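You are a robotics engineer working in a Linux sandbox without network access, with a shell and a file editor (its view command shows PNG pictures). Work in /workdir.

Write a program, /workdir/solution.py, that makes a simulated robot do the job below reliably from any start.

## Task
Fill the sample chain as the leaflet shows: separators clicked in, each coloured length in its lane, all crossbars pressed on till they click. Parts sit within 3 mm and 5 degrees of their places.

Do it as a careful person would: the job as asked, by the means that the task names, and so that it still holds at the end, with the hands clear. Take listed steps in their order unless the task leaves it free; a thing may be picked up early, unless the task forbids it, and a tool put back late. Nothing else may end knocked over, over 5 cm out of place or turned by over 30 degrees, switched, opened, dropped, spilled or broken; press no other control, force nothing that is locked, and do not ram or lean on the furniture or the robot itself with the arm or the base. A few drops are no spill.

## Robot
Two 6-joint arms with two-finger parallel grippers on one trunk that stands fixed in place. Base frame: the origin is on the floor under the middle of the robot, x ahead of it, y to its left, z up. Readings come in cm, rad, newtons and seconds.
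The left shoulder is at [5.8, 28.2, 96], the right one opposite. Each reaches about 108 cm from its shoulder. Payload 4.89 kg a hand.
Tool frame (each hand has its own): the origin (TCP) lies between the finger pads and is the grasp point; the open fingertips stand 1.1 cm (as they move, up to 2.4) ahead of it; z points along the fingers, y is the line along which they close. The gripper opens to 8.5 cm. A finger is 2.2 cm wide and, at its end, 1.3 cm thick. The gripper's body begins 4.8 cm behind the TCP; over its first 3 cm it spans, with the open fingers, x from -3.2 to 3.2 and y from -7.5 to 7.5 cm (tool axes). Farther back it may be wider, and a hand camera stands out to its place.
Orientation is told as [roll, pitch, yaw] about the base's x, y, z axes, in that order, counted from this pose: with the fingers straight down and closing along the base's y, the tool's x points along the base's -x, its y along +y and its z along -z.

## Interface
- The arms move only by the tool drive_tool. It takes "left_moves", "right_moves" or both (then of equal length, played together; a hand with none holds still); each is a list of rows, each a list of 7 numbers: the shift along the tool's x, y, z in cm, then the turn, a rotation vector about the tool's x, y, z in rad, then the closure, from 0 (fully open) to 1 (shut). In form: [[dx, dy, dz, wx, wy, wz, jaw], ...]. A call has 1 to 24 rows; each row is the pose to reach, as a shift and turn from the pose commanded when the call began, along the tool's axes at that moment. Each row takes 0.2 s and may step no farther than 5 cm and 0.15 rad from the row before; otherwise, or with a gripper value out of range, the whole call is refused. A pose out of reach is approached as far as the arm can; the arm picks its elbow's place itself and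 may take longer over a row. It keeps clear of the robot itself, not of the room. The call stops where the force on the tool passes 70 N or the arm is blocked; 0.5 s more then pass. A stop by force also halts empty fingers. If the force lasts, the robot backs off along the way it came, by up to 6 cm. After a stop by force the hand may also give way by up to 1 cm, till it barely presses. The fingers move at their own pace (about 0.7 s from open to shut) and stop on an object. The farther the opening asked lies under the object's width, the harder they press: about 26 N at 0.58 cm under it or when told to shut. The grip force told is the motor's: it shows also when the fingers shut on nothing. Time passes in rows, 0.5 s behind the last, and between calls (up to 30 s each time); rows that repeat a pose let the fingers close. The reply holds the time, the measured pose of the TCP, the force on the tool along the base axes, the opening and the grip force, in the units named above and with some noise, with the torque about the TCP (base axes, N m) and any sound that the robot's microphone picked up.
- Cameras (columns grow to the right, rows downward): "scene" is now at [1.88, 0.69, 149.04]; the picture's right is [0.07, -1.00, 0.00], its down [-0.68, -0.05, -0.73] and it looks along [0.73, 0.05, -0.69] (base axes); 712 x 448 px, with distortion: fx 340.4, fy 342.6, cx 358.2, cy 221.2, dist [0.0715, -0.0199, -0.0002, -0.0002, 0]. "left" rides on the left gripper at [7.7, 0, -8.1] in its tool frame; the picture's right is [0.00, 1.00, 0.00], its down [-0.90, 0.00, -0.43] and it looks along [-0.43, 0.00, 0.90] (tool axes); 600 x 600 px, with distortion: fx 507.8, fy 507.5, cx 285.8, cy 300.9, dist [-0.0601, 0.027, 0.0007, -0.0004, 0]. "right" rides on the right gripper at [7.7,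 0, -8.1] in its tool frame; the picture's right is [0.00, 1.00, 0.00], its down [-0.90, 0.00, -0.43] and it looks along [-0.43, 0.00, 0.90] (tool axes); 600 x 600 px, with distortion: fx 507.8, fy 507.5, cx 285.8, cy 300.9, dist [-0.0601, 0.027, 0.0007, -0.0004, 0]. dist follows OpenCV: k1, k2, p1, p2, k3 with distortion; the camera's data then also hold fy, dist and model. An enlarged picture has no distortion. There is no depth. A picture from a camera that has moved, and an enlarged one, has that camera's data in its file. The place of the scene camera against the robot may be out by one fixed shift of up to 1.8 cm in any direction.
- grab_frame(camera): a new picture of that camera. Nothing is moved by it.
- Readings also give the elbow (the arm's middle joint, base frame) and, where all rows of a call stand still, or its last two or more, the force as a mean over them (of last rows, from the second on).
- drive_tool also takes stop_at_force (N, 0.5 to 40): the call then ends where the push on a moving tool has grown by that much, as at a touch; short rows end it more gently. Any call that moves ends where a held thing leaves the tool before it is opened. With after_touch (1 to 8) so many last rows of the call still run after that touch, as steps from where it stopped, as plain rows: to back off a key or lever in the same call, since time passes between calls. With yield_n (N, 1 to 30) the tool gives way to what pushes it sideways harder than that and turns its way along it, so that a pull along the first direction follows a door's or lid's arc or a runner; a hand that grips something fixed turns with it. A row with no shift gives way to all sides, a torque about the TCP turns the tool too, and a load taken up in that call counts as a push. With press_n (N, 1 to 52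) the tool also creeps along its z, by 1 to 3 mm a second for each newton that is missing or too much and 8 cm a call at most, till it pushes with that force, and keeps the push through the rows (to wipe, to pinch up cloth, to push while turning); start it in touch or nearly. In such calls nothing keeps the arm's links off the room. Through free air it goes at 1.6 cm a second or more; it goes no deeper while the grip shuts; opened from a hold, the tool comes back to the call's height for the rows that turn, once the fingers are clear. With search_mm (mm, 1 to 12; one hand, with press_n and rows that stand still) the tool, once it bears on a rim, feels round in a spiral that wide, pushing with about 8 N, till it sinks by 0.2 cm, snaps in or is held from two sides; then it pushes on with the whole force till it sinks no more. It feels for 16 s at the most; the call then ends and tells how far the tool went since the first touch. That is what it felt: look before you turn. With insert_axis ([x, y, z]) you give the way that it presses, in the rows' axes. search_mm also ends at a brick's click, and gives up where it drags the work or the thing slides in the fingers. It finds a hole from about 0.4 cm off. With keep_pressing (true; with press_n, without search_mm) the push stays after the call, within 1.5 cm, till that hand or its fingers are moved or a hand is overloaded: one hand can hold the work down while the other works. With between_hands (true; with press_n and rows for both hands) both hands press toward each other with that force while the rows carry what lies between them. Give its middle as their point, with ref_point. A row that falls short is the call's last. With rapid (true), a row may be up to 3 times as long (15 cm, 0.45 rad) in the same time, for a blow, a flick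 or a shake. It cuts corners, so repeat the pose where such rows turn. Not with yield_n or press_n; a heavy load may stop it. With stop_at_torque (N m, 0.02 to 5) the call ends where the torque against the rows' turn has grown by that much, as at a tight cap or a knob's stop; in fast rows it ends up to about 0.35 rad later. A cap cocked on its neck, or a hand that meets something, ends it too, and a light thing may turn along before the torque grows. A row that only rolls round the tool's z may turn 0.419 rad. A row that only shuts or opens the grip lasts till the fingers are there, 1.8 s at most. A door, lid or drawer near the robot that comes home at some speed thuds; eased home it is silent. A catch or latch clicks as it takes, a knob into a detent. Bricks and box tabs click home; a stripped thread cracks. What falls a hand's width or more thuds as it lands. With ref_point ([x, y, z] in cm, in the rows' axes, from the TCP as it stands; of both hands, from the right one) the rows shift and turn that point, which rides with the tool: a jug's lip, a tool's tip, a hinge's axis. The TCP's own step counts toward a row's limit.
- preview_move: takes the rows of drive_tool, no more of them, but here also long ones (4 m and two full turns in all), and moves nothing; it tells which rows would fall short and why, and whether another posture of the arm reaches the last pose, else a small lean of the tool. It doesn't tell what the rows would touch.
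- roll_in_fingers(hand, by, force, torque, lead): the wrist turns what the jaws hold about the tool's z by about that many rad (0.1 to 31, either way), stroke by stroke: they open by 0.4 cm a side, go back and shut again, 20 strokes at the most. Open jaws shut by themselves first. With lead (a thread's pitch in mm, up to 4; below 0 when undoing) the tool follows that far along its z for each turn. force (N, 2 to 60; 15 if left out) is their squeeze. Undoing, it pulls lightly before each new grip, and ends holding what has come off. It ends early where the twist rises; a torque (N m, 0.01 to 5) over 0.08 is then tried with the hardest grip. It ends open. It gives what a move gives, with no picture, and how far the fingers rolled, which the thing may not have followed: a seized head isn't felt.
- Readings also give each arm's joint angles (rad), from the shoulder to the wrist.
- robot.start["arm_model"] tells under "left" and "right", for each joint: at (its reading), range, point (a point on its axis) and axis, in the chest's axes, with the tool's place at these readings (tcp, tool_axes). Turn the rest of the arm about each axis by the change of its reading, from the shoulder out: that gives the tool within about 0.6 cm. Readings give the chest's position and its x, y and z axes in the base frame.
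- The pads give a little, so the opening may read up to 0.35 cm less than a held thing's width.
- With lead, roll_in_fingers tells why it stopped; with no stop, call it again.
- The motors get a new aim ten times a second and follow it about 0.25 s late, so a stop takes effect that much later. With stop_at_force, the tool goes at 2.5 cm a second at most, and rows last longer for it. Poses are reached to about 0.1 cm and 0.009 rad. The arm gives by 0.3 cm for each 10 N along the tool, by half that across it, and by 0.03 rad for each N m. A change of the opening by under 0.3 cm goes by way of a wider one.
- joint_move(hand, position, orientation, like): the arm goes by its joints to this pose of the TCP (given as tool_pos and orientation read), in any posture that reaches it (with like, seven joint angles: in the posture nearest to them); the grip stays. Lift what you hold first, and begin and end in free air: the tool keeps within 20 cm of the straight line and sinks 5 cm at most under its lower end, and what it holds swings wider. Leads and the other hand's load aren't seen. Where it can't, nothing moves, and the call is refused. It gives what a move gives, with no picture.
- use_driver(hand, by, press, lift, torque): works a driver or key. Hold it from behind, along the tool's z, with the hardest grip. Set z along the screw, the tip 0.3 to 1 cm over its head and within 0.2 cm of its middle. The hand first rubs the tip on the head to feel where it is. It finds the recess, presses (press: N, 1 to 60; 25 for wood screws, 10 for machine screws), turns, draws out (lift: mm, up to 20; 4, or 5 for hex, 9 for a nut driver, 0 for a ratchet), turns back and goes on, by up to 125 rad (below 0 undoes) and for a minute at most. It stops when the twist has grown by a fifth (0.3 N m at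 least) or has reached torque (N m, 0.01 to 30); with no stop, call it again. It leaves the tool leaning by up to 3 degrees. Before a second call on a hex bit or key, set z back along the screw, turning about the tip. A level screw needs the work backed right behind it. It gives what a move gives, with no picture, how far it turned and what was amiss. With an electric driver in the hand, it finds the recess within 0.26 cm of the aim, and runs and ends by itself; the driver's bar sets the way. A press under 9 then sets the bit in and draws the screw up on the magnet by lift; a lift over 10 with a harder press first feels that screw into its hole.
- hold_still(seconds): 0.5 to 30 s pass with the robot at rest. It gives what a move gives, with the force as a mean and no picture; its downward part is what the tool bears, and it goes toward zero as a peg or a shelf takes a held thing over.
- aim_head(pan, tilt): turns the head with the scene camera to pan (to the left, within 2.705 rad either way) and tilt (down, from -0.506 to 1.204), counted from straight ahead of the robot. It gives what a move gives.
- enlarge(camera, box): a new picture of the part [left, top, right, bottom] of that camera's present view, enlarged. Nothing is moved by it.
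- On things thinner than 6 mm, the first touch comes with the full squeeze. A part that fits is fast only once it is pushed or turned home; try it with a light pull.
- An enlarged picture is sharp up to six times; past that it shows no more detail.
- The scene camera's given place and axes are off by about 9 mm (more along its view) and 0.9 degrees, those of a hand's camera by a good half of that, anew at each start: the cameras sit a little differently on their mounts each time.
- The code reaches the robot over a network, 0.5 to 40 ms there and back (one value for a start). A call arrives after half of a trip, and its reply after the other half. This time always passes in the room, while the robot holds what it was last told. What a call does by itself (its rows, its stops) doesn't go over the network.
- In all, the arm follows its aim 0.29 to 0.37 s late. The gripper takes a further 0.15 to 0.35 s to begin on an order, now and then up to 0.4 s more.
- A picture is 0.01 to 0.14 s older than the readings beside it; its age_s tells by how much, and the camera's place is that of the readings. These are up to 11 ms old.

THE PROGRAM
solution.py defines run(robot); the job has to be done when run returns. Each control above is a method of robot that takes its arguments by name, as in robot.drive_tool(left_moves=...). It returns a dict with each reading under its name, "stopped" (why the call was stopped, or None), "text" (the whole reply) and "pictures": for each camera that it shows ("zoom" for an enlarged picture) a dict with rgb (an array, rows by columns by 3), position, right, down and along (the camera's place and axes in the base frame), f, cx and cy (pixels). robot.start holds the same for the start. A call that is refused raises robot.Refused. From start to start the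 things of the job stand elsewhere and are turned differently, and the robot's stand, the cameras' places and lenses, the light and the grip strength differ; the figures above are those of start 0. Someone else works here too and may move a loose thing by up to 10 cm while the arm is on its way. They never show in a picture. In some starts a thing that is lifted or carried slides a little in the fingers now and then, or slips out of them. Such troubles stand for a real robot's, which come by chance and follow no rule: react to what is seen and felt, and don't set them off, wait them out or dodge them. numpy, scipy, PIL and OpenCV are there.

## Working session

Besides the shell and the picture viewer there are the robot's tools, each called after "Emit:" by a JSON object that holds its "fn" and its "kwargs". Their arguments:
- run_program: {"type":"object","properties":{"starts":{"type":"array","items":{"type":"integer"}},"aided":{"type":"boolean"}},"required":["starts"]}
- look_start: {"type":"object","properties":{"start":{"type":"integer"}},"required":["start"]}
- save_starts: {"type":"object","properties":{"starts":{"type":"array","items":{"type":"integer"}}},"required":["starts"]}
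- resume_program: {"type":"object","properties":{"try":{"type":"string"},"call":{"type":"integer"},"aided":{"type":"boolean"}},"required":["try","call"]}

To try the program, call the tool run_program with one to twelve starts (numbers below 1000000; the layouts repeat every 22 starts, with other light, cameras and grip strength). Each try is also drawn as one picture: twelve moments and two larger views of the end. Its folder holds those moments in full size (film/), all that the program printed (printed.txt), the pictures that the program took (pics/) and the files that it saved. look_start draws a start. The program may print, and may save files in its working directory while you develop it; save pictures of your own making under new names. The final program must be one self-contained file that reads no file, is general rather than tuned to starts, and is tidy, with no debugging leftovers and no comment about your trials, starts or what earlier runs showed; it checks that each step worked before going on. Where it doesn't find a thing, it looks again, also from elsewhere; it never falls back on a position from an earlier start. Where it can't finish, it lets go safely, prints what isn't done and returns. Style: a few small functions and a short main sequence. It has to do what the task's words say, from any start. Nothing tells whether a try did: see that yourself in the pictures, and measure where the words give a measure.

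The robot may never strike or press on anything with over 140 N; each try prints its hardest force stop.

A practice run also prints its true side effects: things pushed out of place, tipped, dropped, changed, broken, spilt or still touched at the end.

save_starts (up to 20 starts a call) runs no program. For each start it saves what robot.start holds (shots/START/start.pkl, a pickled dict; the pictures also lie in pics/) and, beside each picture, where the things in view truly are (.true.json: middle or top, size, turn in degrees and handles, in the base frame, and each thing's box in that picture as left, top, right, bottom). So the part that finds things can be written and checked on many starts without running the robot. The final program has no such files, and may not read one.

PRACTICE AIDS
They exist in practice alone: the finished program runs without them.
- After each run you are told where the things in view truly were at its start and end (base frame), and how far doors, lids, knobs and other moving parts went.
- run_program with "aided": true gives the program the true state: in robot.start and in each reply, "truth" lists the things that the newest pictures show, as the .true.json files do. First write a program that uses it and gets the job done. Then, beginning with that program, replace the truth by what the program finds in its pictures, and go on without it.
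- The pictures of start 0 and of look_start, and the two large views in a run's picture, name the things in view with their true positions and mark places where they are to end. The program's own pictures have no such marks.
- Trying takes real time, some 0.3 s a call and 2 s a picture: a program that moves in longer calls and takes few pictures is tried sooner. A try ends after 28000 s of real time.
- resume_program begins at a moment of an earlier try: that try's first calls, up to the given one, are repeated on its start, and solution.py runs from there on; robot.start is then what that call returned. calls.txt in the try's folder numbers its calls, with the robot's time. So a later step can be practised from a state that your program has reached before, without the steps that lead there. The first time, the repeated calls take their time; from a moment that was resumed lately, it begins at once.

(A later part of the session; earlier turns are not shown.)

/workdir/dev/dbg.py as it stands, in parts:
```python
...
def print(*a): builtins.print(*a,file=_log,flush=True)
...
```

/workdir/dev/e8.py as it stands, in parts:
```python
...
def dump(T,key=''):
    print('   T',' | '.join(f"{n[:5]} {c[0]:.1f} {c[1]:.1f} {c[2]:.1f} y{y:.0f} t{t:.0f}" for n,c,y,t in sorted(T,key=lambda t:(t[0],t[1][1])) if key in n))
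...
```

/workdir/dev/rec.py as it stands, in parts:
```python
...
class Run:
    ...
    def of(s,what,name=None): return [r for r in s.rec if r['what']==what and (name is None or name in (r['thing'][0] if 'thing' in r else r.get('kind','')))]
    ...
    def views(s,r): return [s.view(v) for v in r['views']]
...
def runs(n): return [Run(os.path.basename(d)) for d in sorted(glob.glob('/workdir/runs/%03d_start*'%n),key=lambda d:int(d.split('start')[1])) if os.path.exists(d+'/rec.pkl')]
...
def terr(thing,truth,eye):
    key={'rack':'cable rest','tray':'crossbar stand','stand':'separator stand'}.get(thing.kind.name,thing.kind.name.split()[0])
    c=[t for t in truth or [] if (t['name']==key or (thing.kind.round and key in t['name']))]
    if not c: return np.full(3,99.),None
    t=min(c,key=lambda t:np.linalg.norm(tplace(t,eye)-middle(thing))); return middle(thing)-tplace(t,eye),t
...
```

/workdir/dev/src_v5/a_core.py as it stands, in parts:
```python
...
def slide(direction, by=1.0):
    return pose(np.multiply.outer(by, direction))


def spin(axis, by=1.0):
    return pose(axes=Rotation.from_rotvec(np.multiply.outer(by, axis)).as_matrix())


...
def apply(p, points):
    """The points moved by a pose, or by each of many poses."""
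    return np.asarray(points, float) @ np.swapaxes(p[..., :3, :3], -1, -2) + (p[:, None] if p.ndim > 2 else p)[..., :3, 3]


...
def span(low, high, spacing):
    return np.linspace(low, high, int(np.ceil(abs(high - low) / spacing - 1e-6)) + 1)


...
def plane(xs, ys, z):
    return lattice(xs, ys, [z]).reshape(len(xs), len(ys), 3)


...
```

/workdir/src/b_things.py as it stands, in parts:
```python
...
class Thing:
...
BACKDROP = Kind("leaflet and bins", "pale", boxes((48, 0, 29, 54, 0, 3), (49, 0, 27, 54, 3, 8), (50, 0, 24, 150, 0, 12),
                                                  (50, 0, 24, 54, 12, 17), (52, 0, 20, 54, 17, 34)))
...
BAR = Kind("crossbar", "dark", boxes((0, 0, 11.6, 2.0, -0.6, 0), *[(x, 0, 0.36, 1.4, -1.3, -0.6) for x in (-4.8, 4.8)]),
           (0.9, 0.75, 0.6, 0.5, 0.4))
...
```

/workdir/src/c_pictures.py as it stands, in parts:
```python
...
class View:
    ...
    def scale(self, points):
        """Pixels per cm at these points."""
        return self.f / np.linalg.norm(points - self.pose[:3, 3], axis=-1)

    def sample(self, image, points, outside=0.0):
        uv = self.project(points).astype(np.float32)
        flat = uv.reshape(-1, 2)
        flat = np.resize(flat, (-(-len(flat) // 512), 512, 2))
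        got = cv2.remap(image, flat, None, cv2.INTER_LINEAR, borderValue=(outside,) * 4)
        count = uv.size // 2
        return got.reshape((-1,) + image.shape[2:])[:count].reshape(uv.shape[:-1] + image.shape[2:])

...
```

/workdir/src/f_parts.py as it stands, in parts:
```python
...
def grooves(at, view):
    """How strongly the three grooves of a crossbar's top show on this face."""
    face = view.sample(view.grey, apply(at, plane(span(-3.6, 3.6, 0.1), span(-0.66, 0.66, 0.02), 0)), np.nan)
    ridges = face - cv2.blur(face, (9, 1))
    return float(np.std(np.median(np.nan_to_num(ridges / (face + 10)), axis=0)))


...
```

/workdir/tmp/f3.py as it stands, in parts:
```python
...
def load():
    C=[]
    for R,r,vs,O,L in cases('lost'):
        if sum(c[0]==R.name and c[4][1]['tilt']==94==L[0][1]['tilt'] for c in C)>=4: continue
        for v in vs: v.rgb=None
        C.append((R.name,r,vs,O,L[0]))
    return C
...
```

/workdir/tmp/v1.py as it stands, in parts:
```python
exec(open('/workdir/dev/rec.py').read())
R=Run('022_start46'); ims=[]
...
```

View /workdir/tmp/v.png

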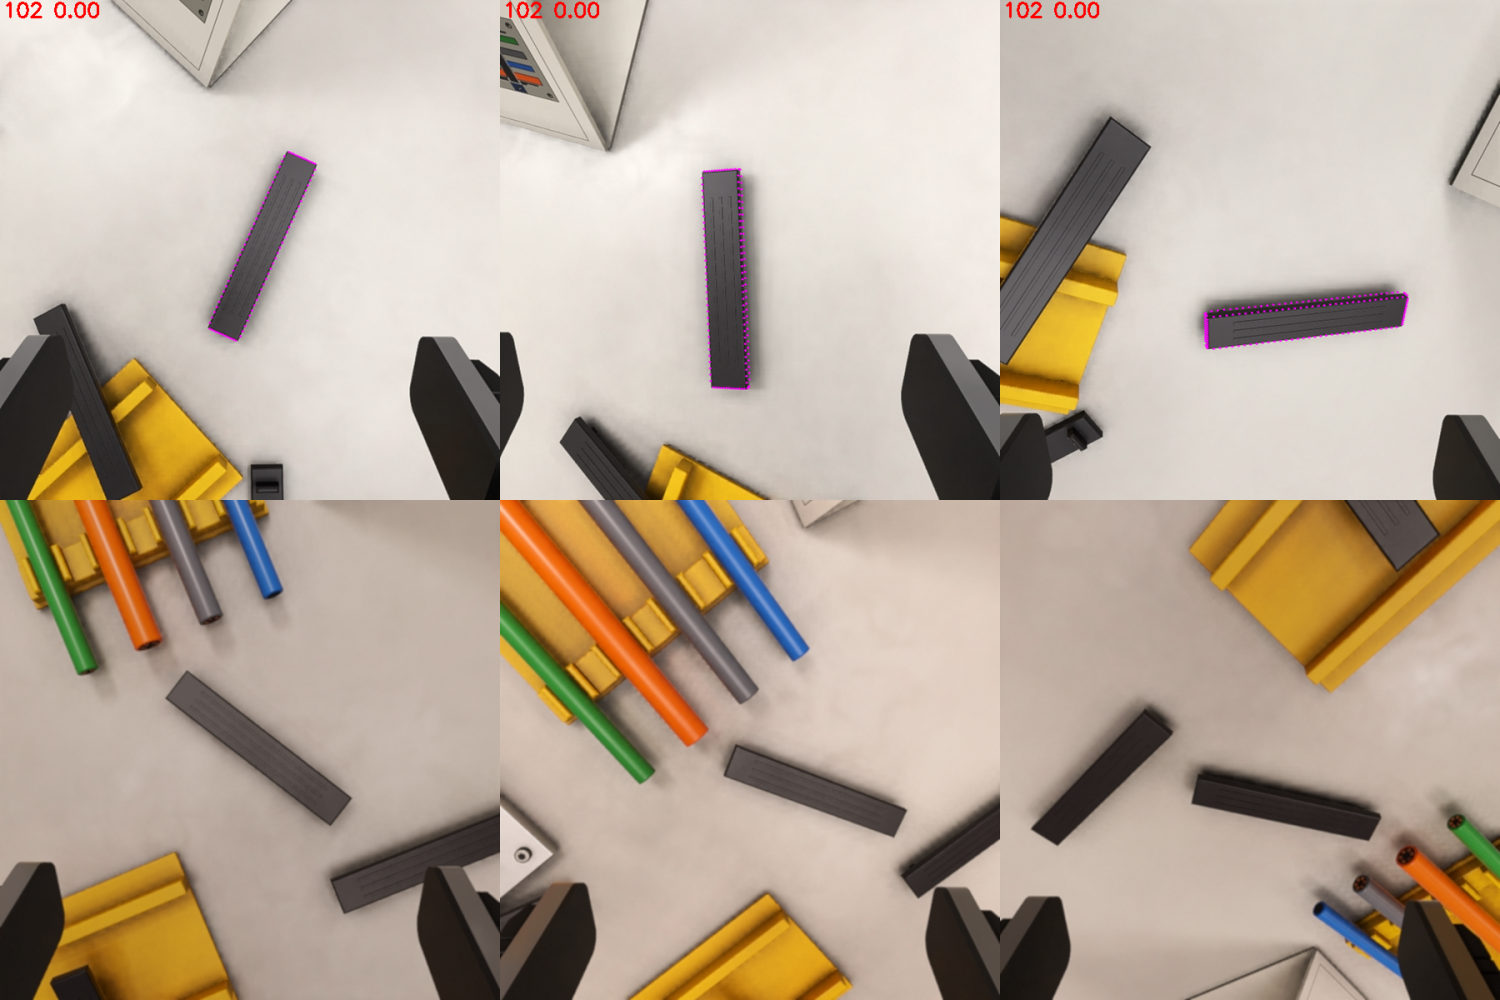

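```bash
cd /workdir && cp -r src dev/src_v6
cat > tmp/b1.py <<'E'
exec(open('/workdir/dev/rec.py').read())
D=[]
for n in (18,19,20,21,22):
  for R in runs(n):
    if not R.ok: print('bad',R.name); continue
    for r in R.of('measure','crossbar')+R.of('gauge'):
        sup,at=r['result']
        if sup<.45: continue
        up=max((at, at @ slide(Z, -0.6) @ spin(X, np.pi)),key=lambda p:p[2,2])
        if up[2,2]<.7: continue
        vs=R.views(r)
        faces=[v.sample(v.grey,apply(up,plane(span(-6,6,.04),span(-1.2,1.2,.02),0)),np.nan) for v in vs]
        e,t=terr(Thing(BAR,at),r['truth'],vs[0].eye)
        D.append(dict(run=R.name,n=r['n'],what=r['what'],at=at,up=up,faces=faces,g=[grooves(up,v) for v in vs],tilt=t and t['tilt'],scale=[float(v.scale(at[:3,3])) for v in vs]))
pickle.dump(D,open('/workdir/tmp/bars.pkl','wb')); print(len(D))
M=[d for d in D if d['what']=='measure']
print(' '.join('%.3f%s'%(np.median(d['g']),'' if d['tilt'] is None else 'UD'[d['tilt']>90]) for d in sorted(M,key=lambda d:np.median(d['g']))))
E
python3 tmp/b1.py
```

```text
352
0.000 0.001D 0.001 0.001D 0.001D 0.001D 0.001D 0.001D 0.001 0.001D 0.001D 0.001 0.001 0.001D 0.001D 0.001D 0.001D 0.001D 0.001D 0.001D 0.001D 0.001D 0.001D 0.001 0.001D 0.001D 0.001 0.001D 0.001D 0.010U 0.014 0.014U 0.015 0.016U 0.017 0.017U 0.017U 0.017U 0.017U 0.018U 0.018U 0.018 0.018U 0.018U 0.019U 0.019U 0.019U 0.020U 0.020U 0.020U 0.020 0.021U 0.021U 0.021U 0.022U 0.022U 0.022U 0.022U 0.022 0.022U 0.023U 0.023U 0.023U 0.024U 0.024U 0.024U 0.024U 0.024U 0.024U 0.025U 0.025 0.026U 0.026U 0.026U 0.026U 0.026U 0.026U 0.027U 0.027U 0.027 0.027U 0.028U 0.028U 0.028 0.028U 0.028U 0.028U 0.028 0.029U 0.029U 0.029U 0.029U 0.029U 0.030U 0.030 0.030U 0.030U 0.030U 0.031U 0.031U 0.032U 0.032U 0.032U 0.032U 0.032U 0.033U 0.033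 0.033U 0.033U 0.034U 0.034U 0.034U 0.034U 0.035U 0.035U 0.036 0.036U 0.036U 0.036 0.037 0.037U 0.037 0.038 0.038 0.038U 0.039 0.039 0.039U 0.039 0.039 0.039 0.039U 0.039U 0.039U 0.040U 0.040U 0.040 0.040 0.040U 0.041 0.041U 0.041U 0.041 0.041 0.041 0.042 0.042U 0.043U 0.044U 0.044 0.044U 0.044U 0.044U 0.044U 0.044 0.044U 0.045U 0.045U 0.045U 0.045U 0.045 0.046 0.046 0.047 0.047 0.047U 0.047U 0.047U 0.047U 0.048U 0.048U 0.048 0.048 0.049 0.049U 0.049U 0.050 0.050 0.051U 0.051U 0.052U 0.052U 0.053U 0.053U 0.053U 0.053 0.053U 0.053 0.054U 0.054 0.054U 0.054U 0.055 0.055U 0.055U 0.056U 0.056U 0.056 0.056U 0.056U 0.056U 0.056 0.057 0.057U 0.057 0.058 0.060U 0.060U 0.061U 0.061U 0.061 0.061U 0.061U 0.062U 0.063U 0.063U 0.063U 0.064U 0.064U 0.064U 0.064U 0.065 0.065U 0.065U 0.065U 0.066U 0.066 0.066U 0.067U 0.067U 0.067U 0.068U 0.068U 0.069 0.069U 0.070U 0.070U 0.070U 0.070U 0.070U 0.070U 0.070 0.071U 0.071U 0.071U 0.072U 0.072U 0.073 0.073U 0.074U 0.074U 0.074U 0.075U 0.075 0.075U 0.076U 0.076U 0.077U 0.077U 0.077U 0.078U 0.078 0.078U 0.078U 0.080U 0.080 0.081U 0.081U 0.081U 0.081U 0.083U 0.083U 0.083 0.086U 0.086U 0.090U 0.090 0.091U
```

```bash
cd /workdir && cat > tmp/b2.py <<'E'
import pickle,numpy as np
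D=pickle.load(open('/workdir/tmp/bars.pkl','rb'))
M=[d for d in D if d['what']=='measure']
print('plain views',np.sort([g for d in M if np.median(d['g'])<.005 for g in d['g']])[-12:].round(4))
print('grooved views',np.sort([g for d in M if np.median(d['g'])>.005 for g in d['g']])[:20].round(4))
print('gauge',[(d['run'][-7:],d['n'],round(d['g'][0],3)) for d in sorted([d for d in D if d['what']=='gauge'],key=lambda d:d['g'][0])][:14])
E
python3 tmp/b2.py; grep -h "gauge fit" runs/022_*/log.txt | awk '{print $6}' | sort | tr '\n' ' '; echo; for s in 20 21 44 46 47 48 49 50 51 53 54; do echo $s $(grep -c DRAG runs/022_start$s/log.txt) drags $(grep -c "press_n" runs/022_start$s/log.txt) presses $(grep -c " pop" runs/022_start$s/log.txt) pops $(grep -c "hand_over" runs/022_start$s/log.txt) ho $(grep -c " thud" runs/022_start$s/log.txt) thud $(tail -1 runs/022_start$s/log.txt); done; cat runs/022_start51/printed.txt | head; ls runs/022_start51
```

```text
plain views [0.0011 0.0012 0.0012 0.0012 0.0013 0.0014 0.0014 0.0015 0.0015 0.0017
 0.002  0.0027]
grooved views [0.0018 0.008  0.0089 0.0092 0.0098 0.0102 0.0103 0.0113 0.0113 0.0115
 0.0124 0.0125 0.0125 0.0129 0.013  0.0132 0.0134 0.0135 0.0137 0.0137]
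gauge [('_start3', 512, 0.002), ('_start3', 522, 0.002), ('start51', 532, 0.002), ('start51', 544, 0.003), ('start51', 556, 0.003), ('_start3', 502, 0.004), ('start20', 414, 0.006), ('start44', 384, 0.007), ('start44', 403, 0.008), ('start54', 567, 0.008), ('start14', 463, 0.008), ('start51', 496, 0.009), ('start53', 425, 0.01), ('start44', 460, 0.012)]
0.26 0.32 0.37 0.38 0.38 0.40 0.41 0.41 0.44 0.45 0.45 0.46 0.46 0.46 0.47 0.48 0.52 0.53 0.54 0.59 0.60 0.63 0.63 0.65 0.65 0.66 0.72 0.73 0.73 0.74 0.74 0.75 0.76 0.77 0.78 0.79 0.80 0.80 0.80 0.81 0.81 0.82 0.83 0.84 0.84 0.85 0.85 0.85 0.87 0.95 0.95 0.95 0.95 0.96 0.96 0.98 0.98 1.00 1.00 1.00 
20 1 drags 11 presses 0 pops 0 ho 0 thud END #461 real 960 cpu 141 rss 232
21 7 drags 11 presses 0 pops 1 ho 0 thud END #674 real 1457 cpu 206 rss 291
44 1 drags 11 presses 0 pops 0 ho 0 thud END #475 real 1017 cpu 132 rss 234
46 3 drags 10 presses 0 pops 1 ho 0 thud END #1170 real 2489 cpu 407 rss 253
47 3 drags 11 presses 0 pops 1 ho 0 thud END #511 real 1093 cpu 151 rss 229
48 10 drags 11 presses 0 pops 0 ho 0 thud END #686 real 1524 cpu 250 rss 239
49 8 drags 11 presses 0 pops 0 ho 0 thud END #598 real 1262 cpu 179 rss 234
50 1 drags 11 presses 0 pops 0 ho 0 thud END #499 real 1011 cpu 136 rss 235
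51 2 drags 23 presses 1 pops 5 ho 0 thud END #703 real 1473 cpu 162 rss 230
53 1 drags 11 presses 0 pops 0 ho 0 thud END #498 real 1010 cpu 146 rss 229
54 9 drags 11 presses 0 pops 1 ho 0 thud END #637 real 1458 cpu 209 rss 236
seated 15 calls 703 retries []
calls.txt
end.pkl
film
film.png
log.txt
pics
printed.txt
rec.pkl
solution.py
```

```bash
cd /workdir && for s in 21 48 49 54; do echo "== $s"; python3 tmp/lg.py 022_start$s 130 | grep -v "^#[0-9]* PICK left sep cost 0.0.*SNAP" | cut -c1-250 | head -48; done
```

```text
== 21

#135 Mr crossbar sup 0.40 (29.20 -33.70 1.27 | yaw 175 xz -0.00 yz 0.00 zz 1.00) moved 0.98 4.2s 
#142 Mr crossbar sup 0.74 (1.68 -31.55 2.40 | yaw 68 xz -0.00 yz -0.00 zz 1.00) moved 1.34 3.1s 
#150 Mr crossbar sup 0.77 (9.54 -32.04 2.40 | yaw 85 xz 0.00 yz -0.00 zz 1.00) moved 1.38 2.9s #158 M- 
#166 Mr crossbar sup 0.76 (9.55 -32.06 2.43 | yaw 85 xz 0.01 yz -0.02 zz 1.00) moved 4.78 2.9s #173 M- 
#193 Mr crossbar sup 0.49 (29.19 -33.72 1.27 | yaw 175 xz 0.00 yz 0.00 zz 1.00) moved 0.60 5.3s 
#239 PICK left sep cost 0.01 open 3.6 toolz [0. 0. -1.]  -> (-2.60 -5.60 4.30 | 0 zz 1.00) bite 1.60  tooly [-0.21 0.98 0.] fit 0.71  #247 grip w 2.03 f 33 tool [4.91 34.32 4.66]  
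Trying again: the sep slipped out. 
#267 Ml sep sup 0.54 (3.37 26.49 3.15 | yaw 10 xz 0.01 yz 0.00 zz 1.00) moved 0.69 5.1s 
#332 PICK right grey length cost 1.61 open 2.3 toolz [0.21 0.18 -0.96]  -> (1.30 0.00 3.00 | 90 zz 1.00) bite 1.25  tooly [-0.98 0.09 -0.2] fit 1.00  #343 grip w 1.40 f 33 tool [21.14 -2.15 4.08]  
#358 Mr grey length sup 0.92 (1.47 -0.01 2.27 | yaw 90 xz -0.01 yz 0.00 zz 1.00) moved 0.17 3.1s 
#358 DRAG right grey length at (1.60 -8.40 5.37 | yaw 180 xz 0.00 yz 0.00 zz -1.00) by [-0.33 0.01 0.] 
#371 Mr grey length sup 0.92 (1.22 0.06 2.29 | yaw 90 xz -0.00 yz 0.00 zz 1.00) moved 0.12 2.9s 
#371 PICK right blue length cost 2.11 open 2.6 toolz [0.4 0.16 -0.9]  -> (-1.30 0.00 3.80 | 90 zz 1.00) bite 1.15  tooly [-0.92 0.08 -0.39] fit 1.00  #380 grip w 1.14 f 33 tool [24.39 -2.33 3.8]  
#395 Mr blue length sup 0.99 (-1.20 -0.02 2.18 | yaw 90 xz -0.00 yz -0.00 zz 1.00) moved 0.10 3.3s 
#395 PICK right orange length cost 2.82 open 2.5 toolz [0.2 -0.02 -0.98]  -> (-3.90 0.00 5.80 | 90 zz 1.00) bite 1.35  tooly [-0.98 0.09 -0.2] fit 0.95  #403 grip w 1.58 f 32 tool [17.58 -1.43 3.96]  
#418 Mr orange length sup 1.00 (-4.09 -0.09 2.38 | yaw 90 xz -0.00 yz 0.00 zz 1.00) moved 0.21 2.8s 
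#418 DRAG right orange length at (-3.65 -8.45 5.57 | yaw 180 xz 0.00 yz 0.00 zz -1.00) by [0.38 0.09 0.] 
#431 Mr orange length sup 0.98 (-4.10 -0.08 2.38 | yaw 90 xz 0.00 yz -0.00 zz 1.00) moved 0.28 4.4s 
#431 DRAG right orange length at (-3.66 -8.44 5.57 | yaw 180 xz 0.00 yz 0.00 zz -1.00) by [0.39 0.08 0.] 
#446 Ml orange length sup 0.90 (-3.72 -0.03 2.38 | yaw 90 xz 0.00 yz -0.00 zz 1.00) moved 0.11 4.4s 
#446 DRAG left orange length at (-3.27 8.39 5.57 | yaw 180 xz 0.00 yz 0.00 zz -1.00) by [-0.37 0.03 0.] 
#461 Mr orange length sup 0.96 (-4.07 -0.06 2.38 | yaw 90 xz 0.00 yz 0.00 zz 1.00) moved 0.16 3.6s 
#461 DRAG right orange length at (-3.60 -9.88 5.32 | yaw 180 xz 0.00 yz 0.20 zz -0.98) by [0.33 0.06 0.] 
#474 Mr orange length sup 0.99 (-3.73 -0.02 2.38 | yaw 90 xz -0.00 yz -0.00 zz 1.00) moved 0.10 3.6s 
#474 DRAG left orange length at (-3.30 9.84 5.32 | yaw 180 xz 0.00 yz -0.20 zz -0.98) by [-0.33 0.02 0.] 
#490 Mr orange length sup 1.00 (-4.09 0.07 2.38 | yaw 90 xz -0.00 yz 0.00 zz 1.00) moved 0.14 3.7s 
#490 DRAG right orange length at (-3.65 -8.37 5.57 | yaw 180 xz 0.00 yz 0.00 zz -1.00) by [0.39 -0.07 0.] 
#503 Mr orange length sup 0.96 (-3.78 0.03 2.38 | yaw 90 xz -0.00 yz -0.00 zz 1.00) moved 0.09 4.5s 
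#503 PICK right green length cost 2.49 open 2.6 toolz [0.2 -0.02 -0.98]  -> (3.90 0.00 5.90 | 90 zz 1.00) bite 1.15  tooly [-0.98 0.09 -0.2] fit 1.00  #511 grip w 1.22 f 33 tool [14.17 -0.06 3.79]  
Trying again: the green length slipped out. #513 l  at [-24.96 67.11 30.3] load None F [0.6 0.1 0.2] w 0.61 None  1 (right hand): the held thing left the  
#526 Mr green length sup 0.98 (13.01 0.27 1.62 | yaw 76 xz 0.06 yz 0.00 zz 1.00) moved 0.38 3.0s 
#534 Mr rack sup 0.67 (19.94 -0.54 0.40 | yaw 85 xz 0.00 yz -0.00 zz 1.00) moved 0.07 0.7s 
#534 PICK right green length cost 2.34 open 2.6 toolz [0.01 0.06 -1.]  -> (3.90 0.00 5.90 | 90 zz 1.00) bite 1.15  tooly [-0.97 0.23 0.] fit 1.00  #542 grip w 1.18 f 32 tool [12.98 0.18 3.46]  
#557 Mr green length sup 0.97 (3.94 -0.07 2.18 | yaw 90 xz -0.00 yz -0.00 zz 1.00) moved 0.08 4.7s 
#557 PICK right crossbar cost 0.68 open 3.4 toolz [-0.07 -0.18 -0.98]  -> (0.00 -5.60 5.00 | 0 zz 1.00) bite 0.75  tooly [-0.93 0.37 -0.] fit 0.85  #562 grip w 2.00 f 33 tool [1.66 -31.41 4.23]  #565 gauge fit crossbar sup 0.84 step [0.06 -0.02 -0.01
#573 PICK right crossbar cost 0.79 open 3.4 toolz [0. 0. -1.]  -> (0.00 5.60 5.00 | 180 zz 1.00) bite 0.50  tooly [0.89 0.45 0.] fit 0.95  #581 grip w 2.01 f 32 tool [-7.53 -40.73 3.11]  #584 gauge fit crossbar sup 0.77 step [-0.02 0.03 -0.02 0. -0.0
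#592 PICK right crossbar cost 0.22 open 3.4 toolz [0. -0. -1.]  -> (0.00 0.00 5.00 | 180 zz 1.00) bite 0.90  tooly [1. -0.08 0.] fit 0.95  #600 grip w 2.02 f 33 tool [9.64 -32.07 3.91]  #603 gauge fit crossbar sup 0.81 step [-0.02 0.05 -0.05 0. -0.04
#611 PICK right crossbar cost 0.81 open 3.4 toolz [0.2 -0.02 -0.98]  -> (0.00 11.20 5.00 | 180 zz 1.00) bite 0.90  tooly [0.09 1. -0.] fit 0.97  #619 grip w 1.99 f 33 tool [27.45 -33.49 2.95]  #622 gauge fit crossbar sup 0.41 step [0.01 0.02 -0.01 0.
#630 PICK right crossbar cost 5.79 open 2.9 toolz [-0.55 0.14 -0.83]  -> (-2.00 0.00 14.00 | 0 xz 1.00 yz 0.00 zz 0.00) bite 0.50  tooly [0.24 0.97 0.] fit 0.96  #639 grip w 2.02 f 32 tool [4.59 -23.49 2.77]  #640 hand_over #653 grip w 1.99 f 33 tool
The chain is filled. END #674 real 1457 cpu 206 rss 291 
== 48
#135 M- #145 M- #155 M- 
#165 Mr crossbar sup 0.78 (23.92 -39.39 1.27 | yaw 60 xz 0.00 yz 0.00 zz 1.00) moved 1.32 2.9s 
#172 Mr crossbar sup 0.83 (-5.99 -18.58 1.79 | yaw 17 xz 0.11 yz 0.00 zz 0.99) moved 1.78 3.1s 
#184 PICK left crossbar cost 0.63 open 3.4 toolz [-0.09 -0.03 -1.]  -> (1.00 22.00 1.30 | 0 zz 1.00) bite 0.90  tooly [-0.3 0.95 0.] fit 0.93  #193 grip w 2.03 f 38 tool [-8.7 -19.44 3.28]  #194 put_down 
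#301 PICK left blue length cost 1.17 open 2.6 toolz [0.39 0.01 -0.92]  -> (-1.30 0.00 2.90 | 90 zz 1.00) bite 1.15  tooly [0.92 0.01 0.39] fit 0.95  #310 grip w 1.16 f 38 tool [21.23 2.49 3.5]  
#325 Ml blue length sup 0.98 (-1.20 0.09 2.19 | yaw 90 xz -0.00 yz 0.00 zz 1.00) moved 0.13 5.2s 
#325 PICK left green length cost 2.67 open 2.1 toolz [-0. 0. -1.]  -> (3.90 0.00 5.90 | 90 zz 1.00) bite 1.15  tooly [1. 0.02 0.] fit 1.00  #333 grip w 1.18 f 37 tool [11.09 2.47 3.89]  
#346 Ml green length sup 0.99 (3.98 -0.03 2.18 | yaw 90 xz 0.00 yz -0.00 zz 1.00) moved 0.09 3.8s 
#346 PICK left orange length cost 2.32 open 3.0 toolz [0.2 0.01 -0.98]  -> (-3.90 0.00 5.80 | 90 zz 1.00) bite 1.35  tooly [0.98 0.02 0.2] fit 0.97  #354 grip w 1.61 f 38 tool [14.33 2.51 3.99]  
#366 Ml orange length sup 0.97 (-3.61 0.17 2.38 | yaw 90 xz -0.00 yz 0.00 zz 1.00) moved 0.34 2.8s 
#366 DRAG left orange length at (-3.15 8.48 5.57 | yaw 180 xz 0.00 yz 0.00 zz -1.00) by [-0.58 -0.17 0.] 
#381 Mr orange length sup 0.99 (-3.99 -0.02 2.38 | yaw 90 xz -0.00 yz 0.00 zz 1.00) moved 0.14 3.0s 
#381 DRAG right grey length at (27.02 -5.78 3.92 | yaw -150 xz -0.64 yz 0.00 zz -0.76) by [-3.12 -1.8 0.] 
#396 Mr grey length sup 0.93 (26.55 -6.72 0.68 | yaw 89 xz -0.00 yz 0.00 zz 1.00) moved 1.77 3.3s 
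#396 DRAG right grey length at (25.85 -6.72 3.92 | yaw 180 xz -0.64 yz 0.00 zz -0.76) by [-1.8 -3.12 0.] 
#411 Mr grey length sup 0.94 (26.82 -7.25 0.68 | yaw 89 xz 0.00 yz -0.00 zz 1.00) moved 2.61 4.5s 
#411 DRAG right grey length at (26.21 -7.90 3.92 | yaw -150 xz -0.64 yz 0.00 zz -0.76) by [-1.8 -3.12 0.] 
#426 Mr grey length sup 0.95 (25.68 -10.40 0.68 | yaw 89 xz -0.00 yz 0.00 zz 1.00) moved 0.78 4.5s 
#426 DRAG right grey length at (24.99 -10.40 3.92 | yaw 180 xz -0.64 yz 0.00 zz -0.76) by [-1.4 -2.42 0.] 
#440 Mr grey length sup 0.94 (26.50 -10.91 0.68 | yaw 86 xz -0.00 yz -0.00 zz 1.00) moved 2.42 4.8s 
#440 DRAG right grey length at (25.90 -11.26 3.92 | yaw -150 xz -0.64 yz 0.00 zz -0.76) by [-1.8 -3.12 0.] 
#455 Mr grey length sup 0.94 (26.12 -13.89 0.68 | yaw 83 xz 0.00 yz -0.00 zz 1.00) moved 1.10 4.3s 
#455 DRAG right grey length at (26.00 -13.78 4.00 | yaw -150 xz -0.34 yz 0.00 zz -0.94) by [-2.42 -1.4 0.] 
#470 Mr grey length sup 0.95 (25.88 -14.41 0.68 | yaw 83 xz 0.00 yz -0.00 zz 1.00) moved 1.75 4.3s 
#470 DRAG right grey length at (26.06 -14.90 4.00 | yaw -150 xz -0.34 yz 0.00 zz -0.94) by [-2.42 -1.4 0.] 
#484 Mr grey length sup 0.95 (24.78 -15.73 0.68 | yaw 85 xz -0.00 yz -0.00 zz 1.00) moved 1.01 4.9s 
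#484 DRAG right grey length at (23.52 -16.45 3.53 | yaw 120 xz 0.00 yz 0.20 zz -0.98) by [-1. -1.73 0.] 
#497 Mr grey length sup 0.95 (24.90 -16.06 0.68 | yaw 85 xz 0.00 yz -0.00 zz 1.00) moved 1.38 3.0s 
#497 DRAG right grey length at (25.09 -15.95 4.00 | yaw -150 xz -0.34 yz 0.00 zz -0.94) by [-1.4 -2.42 0.] 
#511 Mr grey length sup 0.91 (24.34 -18.40 0.68 | yaw 85 xz -0.00 yz -0.00 zz 1.00) moved 0.74 4.0s 
#511 PICK right grey length cost 4.34 open 2.8 toolz [0.03 0.39 -0.92]  -> (1.30 0.00 5.10 | 90 zz 1.00) bite 1.25  tooly [-1. 0.08 -0.] fit 0.89  #520 grip w 1.40 f 38 tool [23.83 -23.8 2.8]  
Trying again: the grey length slipped out. 
#536 Mr grey length sup 0.90 (18.04 -14.35 2.32 | yaw 86 xz -0.02 yz 0.00 zz 1.00) moved 0.47 4.3s 
#545 Ml rack sup 0.61 (16.54 2.52 0.40 | yaw 91 xz 0.00 yz -0.00 zz 1.00) moved 0.52 1.1s 
#545 PICK right grey length cost 1.07 open 2.8 toolz [0.2 -0.04 -0.98]  -> (1.30 0.00 3.60 | 90 zz 1.00) bite 1.25  tooly [-0.98 0.07 -0.2] fit 0.76  #556 grip w 1.40 f 38 tool [17.64 -14.36 4.22]  
#574 Ml grey length sup 0.64 (1.23 0.07 2.28 | yaw 91 xz -0.00 yz 0.00 zz 1.00) moved 0.10 4.9s 
#581 Ml crossbar sup 0.79 (1.02 21.96 1.28 | yaw 180 xz -0.00 yz 0.00 zz 1.00) moved 0.08 3.9s 
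#581 PICK left crossbar cost 0.32 open 3.4 toolz [-0.2 0. -0.98]  -> (0.00 -5.60 5.00 | 180 zz 1.00) bite 0.90  tooly [0. 1. -0.] fit 0.93  #589 grip w 2.01 f 38 tool [2.29 21.95 2.98]  #592 gauge fit crossbar sup 0.87 step [-0. -0. -0.02 0. -0.01 -0
#600 PICK left crossbar cost 0.53 open 3.4 toolz [-0.08 -0.18 -0.98]  -> (0.00 5.60 5.00 | 180 zz 1.00) bite 0.90  tooly [0.91 -0.42 -0.] fit 0.96  #605 grip w 2.02 f 38 tool [-8.5 -29.57 2.92]  #608 gauge fit crossbar sup 0.45 step [-0.08 -0.02 -0.0
#616 PICK right crossbar cost 0.23 open 3.4 toolz [-0. -0. -1.]  -> (0.00 0.00 5.00 | 0 zz 1.00) bite 0.90  tooly [-0.85 0.52 0.] fit 0.95  #625 grip w 2.00 f 38 tool [8.35 -42.02 2.85]  #628 gauge fit crossbar sup 0.79 step [-0.08 0.07 0.03 0. -0.01
#643 Mr crossbar sup 0.77 (14.61 -23.20 1.27 | yaw 160 xz 0.00 yz 0.00 zz 1.00) moved 0.05 3.8s 
#643 PICK right crossbar cost 0.43 open 3.4 toolz [-0. -0. -1.]  -> (0.00 11.20 5.00 | 180 zz 1.00) bite 0.75  tooly [0.34 0.94 -0.] fit 0.90  #651 grip w 1.99 f 38 tool [13.3 -22.59 3.01]  #654 gauge fit crossbar sup 0.46 step [-0.01 -0.04 0.01 -0. 
#662 PICK right crossbar cost 0.61 open 3.4 toolz [0.1 0.17 -0.98]  -> (0.00 -11.20 5.00 | 0 zz 1.00) bite 0.90  tooly [-0.87 0.5 0.] fit 0.98  #670 grip w 2.00 f 37 tool [23.25 -40.39 3.08]  #673 gauge fit crossbar sup 0.32 step [-0.06 0.03 0.01 0. 
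The chain is filled. END #686 real 1524 cpu 250 rss 239 
== 49
#135 M- 
#142 Mr crossbar sup 0.77 (-2.51 -8.40 2.33 | yaw 77 xz -0.01 yz -0.00 zz 1.00) moved 6.36 2.7s 
#163 Mr crossbar sup 0.89 (-2.50 -8.41 2.32 | yaw 77 xz 0.00 yz 0.01 zz 1.00) moved 0.02 2.8s 
#163 PICK right crossbar cost 2.90 open 2.5 toolz [-0.15 0.24 -0.96]  -> (3.00 -22.00 1.30 | 0 zz 1.00) bite 0.30  tooly [-0.96 0.21 0.21] fit 0.62  #172 grip w 2.04 f 44 tool [-1.93 -7.62 4.3]  #173 put_down 
#278 PICK right grey length cost 1.64 open 2.3 toolz [0.2 0.19 -0.96]  -> (1.30 0.00 3.00 | 90 zz 1.00) bite 1.25  tooly [-0.98 0.05 -0.2] fit 0.75  #289 grip w 1.40 f 45 tool [21.11 -1.55 4.25]  
#303 Mr grey length sup 0.94 (1.48 0.09 2.33 | yaw 90 xz 0.00 yz 0.00 zz 1.00) moved 0.21 5.5s 
#303 DRAG right grey length at (1.60 -8.35 5.42 | yaw 180 xz 0.00 yz 0.00 zz -1.00) by [-0.37 -0.09 0.] 
#316 Mr grey length sup 0.96 (1.19 0.15 2.33 | yaw 90 xz -0.00 yz 0.00 zz 1.00) moved 0.11 4.9s 
#316 DRAG right grey length at (1.11 8.48 5.42 | yaw -150 xz 0.00 yz 0.00 zz -1.00) by [0.21 -0.15 0.] 
#329 Mr grey length sup 0.95 (1.25 0.00 2.36 | yaw 90 xz 0.00 yz 0.00 zz 1.00) moved 0.18 3.6s 
#329 PICK right blue length cost 2.15 open 2.6 toolz [0.39 0.18 -0.9]  -> (-1.30 0.00 3.80 | 90 zz 1.00) bite 1.15  tooly [-0.92 0.04 -0.39] fit 1.00  #338 grip w 1.18 f 44 tool [24.29 -1.67 3.82]  
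#353 Mr blue length sup 1.00 (-1.51 -0.11 2.18 | yaw 90 xz -0.00 yz -0.00 zz 1.00) moved 0.24 2.9s 
#353 DRAG right blue length at (-1.64 8.35 5.18 | yaw -150 xz 0.00 yz 0.00 zz -1.00) by [0.43 0.11 0.] 
#366 Mr blue length sup 0.98 (-1.31 -0.11 2.18 | yaw 90 xz -0.00 yz -0.00 zz 1.00) moved 0.19 3.1s 
#366 PICK right green length cost 2.88 open 2.1 toolz [0.2 -0.01 -0.98]  -> (3.90 0.00 5.90 | 90 zz 1.00) bite 1.15  tooly [-0.98 0.05 -0.2] fit 0.99  #373 grip w 1.20 f 45 tool [13.99 0.29 3.78]  
#388 Mr green length sup 0.97 (4.17 0.00 2.18 | yaw 90 xz -0.00 yz -0.00 zz 1.00) moved 0.27 3.7s 
#388 DRAG left green length at (3.72 8.40 5.18 | yaw 180 xz 0.00 yz 0.00 zz -1.00) by [-0.54 -0. 0.] 
#406 Mr green length sup 0.95 (3.84 -0.10 2.18 | yaw 90 xz 0.00 yz -0.00 zz 1.00) moved 0.15 2.9s 
#406 PICK right orange length cost 2.54 open 3.0 toolz [0.2 0.19 -0.96]  -> (-3.90 0.00 5.80 | 90 zz 1.00) bite 1.35  tooly [-0.98 0.05 -0.2] fit 0.90  #412 grip w 1.59 f 45 tool [17.56 2.27 4.3]  
#427 Mr orange length sup 1.00 (-3.69 -0.09 2.38 | yaw 90 xz -0.00 yz 0.00 zz 1.00) moved 0.23 5.2s 
#427 DRAG left orange length at (-3.24 8.35 5.57 | yaw 180 xz 0.00 yz 0.00 zz -1.00) by [-0.42 0.09 0.] 
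#444 Mr orange length sup 0.97 (-4.06 -0.19 2.38 | yaw 90 xz 0.00 yz -0.00 zz 1.00) moved 0.19 4.1s 
#444 DRAG right orange length at (-3.57 -8.50 5.57 | yaw 180 xz 0.00 yz 0.00 zz -1.00) by [0.31 0.19 0.] 
#459 Ml orange length sup 0.95 (-4.11 -0.19 2.38 | yaw 90 xz 0.00 yz -0.00 zz 1.00) moved 0.29 4.6s 
#459 DRAG right orange length at (-3.64 -9.95 5.32 | yaw 180 xz 0.00 yz 0.20 zz -0.98) by [0.43 0.19 0.] 
#474 Mr orange length sup 0.94 (-3.72 -0.10 2.38 | yaw 90 xz -0.00 yz -0.00 zz 1.00) moved 0.10 4.0s 
#474 DRAG left orange length at (-3.02 9.80 5.32 | yaw 180 xz 0.00 yz -0.20 zz -0.98) by [-0.37 0.1 0.] 
#490 Mr orange length sup 0.95 (-4.04 -0.06 2.38 | yaw 90 xz 0.00 yz -0.00 zz 1.00) moved 0.15 3.0s 
#497 Mr crossbar sup 0.81 (2.95 -22.31 1.28 | yaw 0 xz 0.00 yz 0.00 zz 1.00) moved 0.31 4.2s 
#497 PICK right crossbar cost 0.31 open 3.4 toolz [-0.2 -0. -0.98]  -> (0.00 -5.60 5.00 | 0 zz 1.00) bite 0.90  tooly [-0. 1. 0.] fit 0.96  #505 grip w 2.01 f 44 tool [4.11 -22.31 2.95]  #508 gauge fit crossbar sup 0.82 step [-0.03 0.01 -0. 0. 0.01 0
#516 PICK right crossbar cost 0.42 open 3.4 toolz [0.11 -0.16 -0.98]  -> (0.00 5.60 5.00 | 180 zz 1.00) bite 0.90  tooly [0.82 0.57 0.] fit 0.92  #524 grip w 2.00 f 44 tool [20.78 -29.03 2.92]  #527 gauge fit crossbar sup 0.85 step [0.01 -0.05 0.03 0
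#535 PICK right crossbar cost 0.17 open 3.4 toolz [-0. 0. -1.]  -> (0.00 0.00 5.00 | 180 zz 1.00) bite 0.90  tooly [0.98 0.19 0.] fit 0.89  #543 grip w 2.01 f 45 tool [-9.89 -27.72 2.82]  #546 gauge fit crossbar sup 0.76 step [-0.03 -0.07 0.03 -0. 0.
#554 PICK right crossbar cost 0.17 open 3.4 toolz [-0. 0. -1.]  -> (0.00 11.20 5.00 | 180 zz 1.00) bite 0.90  tooly [1. 0.09 -0.] fit 0.89  #562 grip w 2.01 f 45 tool [10.43 -32.47 3.8]  #565 gauge fit crossbar sup 0.75 step [-0.05 -0.03 0.01 0. 0. 0
#573 PICK right crossbar cost 0.65 open 3.4 toolz [-0.09 0.03 -1.]  -> (0.00 -11.20 5.00 | 0 zz 1.00) bite 0.75  tooly [-0.8 0.59 0.09] fit 0.94  #581 grip w 2.00 f 45 tool [0.57 -37.39 4.21]  #584 gauge fit crossbar sup 0.66 step [-0.06 0.03 -0.01 0
The chain is filled. END #598 real 1262 cpu 179 rss 234 
== 54

#135 PICK right orange length cost 0.37 open 3.0 toolz [-0. -0. -1.]  -> (13.00 -42.00 0.80 | 0 zz 1.00) bite 1.35  tooly [-0.97 0.24 0.] fit 0.99  #146 grip w 1.57 f 39 tool [-0.18 3.33 4.16]  #147 put_down 
#255 PICK left grey length cost 1.22 open 2.8 toolz [0.39 0.02 -0.92]  -> (1.30 0.00 3.00 | 90 zz 1.00) bite 1.25  tooly [0.92 0.05 0.39] fit 0.85  #263 grip w 1.37 f 39 tool [20.06 8.97 3.92]  
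#281 Mr grey length sup 0.97 (1.35 0.02 2.40 | yaw 91 xz 0.00 yz 0.00 zz 1.00) moved 0.11 5.0s 
#281 PICK left blue length cost 2.20 open 2.6 toolz [0.39 -0.18 -0.9]  -> (-1.30 0.00 3.80 | 90 zz 1.00) bite 1.15  tooly [0.92 0.05 0.39] fit 1.00  #292 grip w 1.16 f 39 tool [23.65 9.35 3.7]  
#310 Mr blue length sup 0.99 (-1.06 0.03 2.18 | yaw 90 xz -0.00 yz -0.00 zz 1.00) moved 0.24 5.1s 
#310 DRAG left blue length at (-0.92 8.42 5.18 | yaw 180 xz 0.00 yz 0.00 zz -1.00) by [-0.47 -0.03 0.] 
#328 Mr blue length sup 0.97 (-1.33 -0.09 2.18 | yaw 90 xz -0.00 yz -0.00 zz 1.00) moved 0.16 3.8s 
#335 Mr orange length sup 1.00 (13.16 -41.99 0.78 | yaw -0 xz -0.00 yz 0.00 zz 1.00) moved 0.07 4.1s 
#335 PICK right orange length cost 2.37 open 3.0 toolz [-0. 0. -1.]  -> (-3.90 0.00 5.80 | 90 zz 1.00) bite 1.35  tooly [0. 1. 0.] fit 1.00  #343 grip w 1.58 f 38 tool [13.12 -42.03 2.63]  
#358 Mr orange length sup 1.00 (-4.01 0.04 2.38 | yaw 90 xz -0.00 yz 0.00 zz 1.00) moved 0.12 2.5s 
#358 PICK left green length cost 2.48 open 2.6 toolz [0.2 0.01 -0.98]  -> (3.90 0.00 5.90 | 90 zz 1.00) bite 1.15  tooly [0.98 0.05 0.2] fit 1.00  #368 grip w 1.21 f 39 tool [13.33 7.56 3.89]  
#386 Mr green length sup 0.95 (4.24 -0.03 2.18 | yaw 90 xz -0.00 yz 0.00 zz 1.00) moved 0.34 2.6s 
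#386 DRAG left green length at (3.08 -0.33 4.93 | yaw 90 xz 0.00 yz 0.20 zz -0.98) by [0. 3.6 0.] 
#405 Mr green length sup 0.96 (4.12 3.52 2.18 | yaw 90 xz -0.00 yz 0.00 zz 1.00) moved 0.80 4.5s 
#405 DRAG right green length at (3.71 -8.30 5.18 | yaw 180 xz 0.00 yz 0.00 zz -1.00) by [-0.43 -0.8 0.] 
#419 Ml green length sup 0.94 (4.14 3.48 2.18 | yaw 90 xz 0.00 yz -0.00 zz 1.00) moved 0.64 4.5s 
#419 DRAG right green length at (3.75 -8.30 5.17 | yaw 180 xz 0.00 yz 0.00 zz -1.00) by [-0.48 -0.8 0.] 
#436 Ml green length sup 0.98 (3.98 2.91 2.18 | yaw 90 xz 0.00 yz -0.00 zz 1.00) moved 0.23 3.4s 
#436 DRAG right green length at (3.44 -9.46 4.93 | yaw 180 xz 0.00 yz 0.20 zz -0.98) by [-0.17 -0.8 0.] 
#453 Ml green length sup 0.96 (3.82 2.09 2.18 | yaw 90 xz 0.00 yz -0.00 zz 1.00) moved 0.23 3.0s 
#453 DRAG left green length at (3.47 8.80 5.18 | yaw 180 xz 0.00 yz 0.00 zz -1.00) by [0.16 -0.8 0.] 
#469 Mr green length sup 0.98 (4.10 1.54 2.18 | yaw 90 xz -0.00 yz 0.00 zz 1.00) moved 0.12 3.9s 
#469 DRAG right green length at (3.63 -8.30 5.18 | yaw 180 xz 0.00 yz 0.00 zz -1.00) by [-0.39 -0.8 0.] 
#484 Ml green length sup 0.95 (3.83 0.99 2.18 | yaw 90 xz 0.00 yz -0.00 zz 1.00) moved 0.07 4.1s 
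#484 DRAG left green length at (3.48 8.80 5.17 | yaw 180 xz 0.00 yz 0.00 zz -1.00) by [0.13 -0.8 0.] 
#500 Mr green length sup 0.98 (4.07 0.29 2.18 | yaw 90 xz -0.00 yz -0.00 zz 1.00) moved 0.16 2.8s 
#500 DRAG left green length at (3.56 8.55 5.18 | yaw 180 xz 0.00 yz 0.00 zz -1.00) by [-0.33 -0.29 0.] 
#518 Mr green length sup 0.98 (3.98 -0.01 2.18 | yaw 90 xz -0.00 yz 0.00 zz 1.00) moved 0.15 4.4s 
#518 PICK right crossbar cost 0.35 open 3.4 toolz [-0.12 0.16 -0.98]  -> (0.00 -5.60 5.00 | 180 zz 1.00) bite 0.90  tooly [0.8 0.6 0.] fit 0.88  #526 grip w 1.99 f 39 tool [-7.91 -33.09 2.96]  #529 gauge fit crossbar sup 0.65 step [-0.04 -0.05 -0.03 
#537 PICK right crossbar cost 0.90 open 3.4 toolz [-0. 0. -1.]  -> (0.00 5.60 5.00 | 180 zz 1.00) bite 0.50  tooly [1. -0. -0.] fit 0.98  #545 grip w 2.03 f 39 tool [11.03 -30.09 4.18]  #548 gauge fit crossbar sup 0.80 step [-0.02 -0.01 -0.07 -0. -0.
#556 PICK right crossbar cost 1.18 open 3.4 toolz [0.37 -0.12 -0.92]  -> (0.00 0.00 5.00 | 180 zz 1.00) bite 0.90  tooly [0.31 0.95 -0.] fit 0.98  #564 grip w 1.99 f 39 tool [28.71 -28.53 3.08]  #567 gauge fit crossbar sup 0.54 step [0.03 -0.01 -0.03
#575 PICK left crossbar cost 2.21 open 2.9 toolz [0.17 -0.13 -0.98]  -> (0.00 11.20 5.00 | 180 zz 1.00) bite 0.30  tooly [0.95 -0.23 0.2] fit 0.83  #586 grip w 2.03 f 38 tool [-9.37 -4.44 3.87]  #589 gauge fit crossbar sup 0.48 step [0.01 0.05 -0.03 
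#597 PICK left crossbar cost 5.35 open 3.4 toolz [0.56 -0.01 -0.83]  -> (-2.00 0.00 14.00 | 0 xz 1.00 yz -0.00 zz -0.00) bite 0.50  tooly [0.01 1. 0.] fit 0.90  #606 grip w 1.99 f 39 tool [-10.73 -21.45 2.64]  #607 hand_over #617 grip w 2.01 f 39 too
The chain is filled. END #637 real 1458 cpu 209 rss 236 
```

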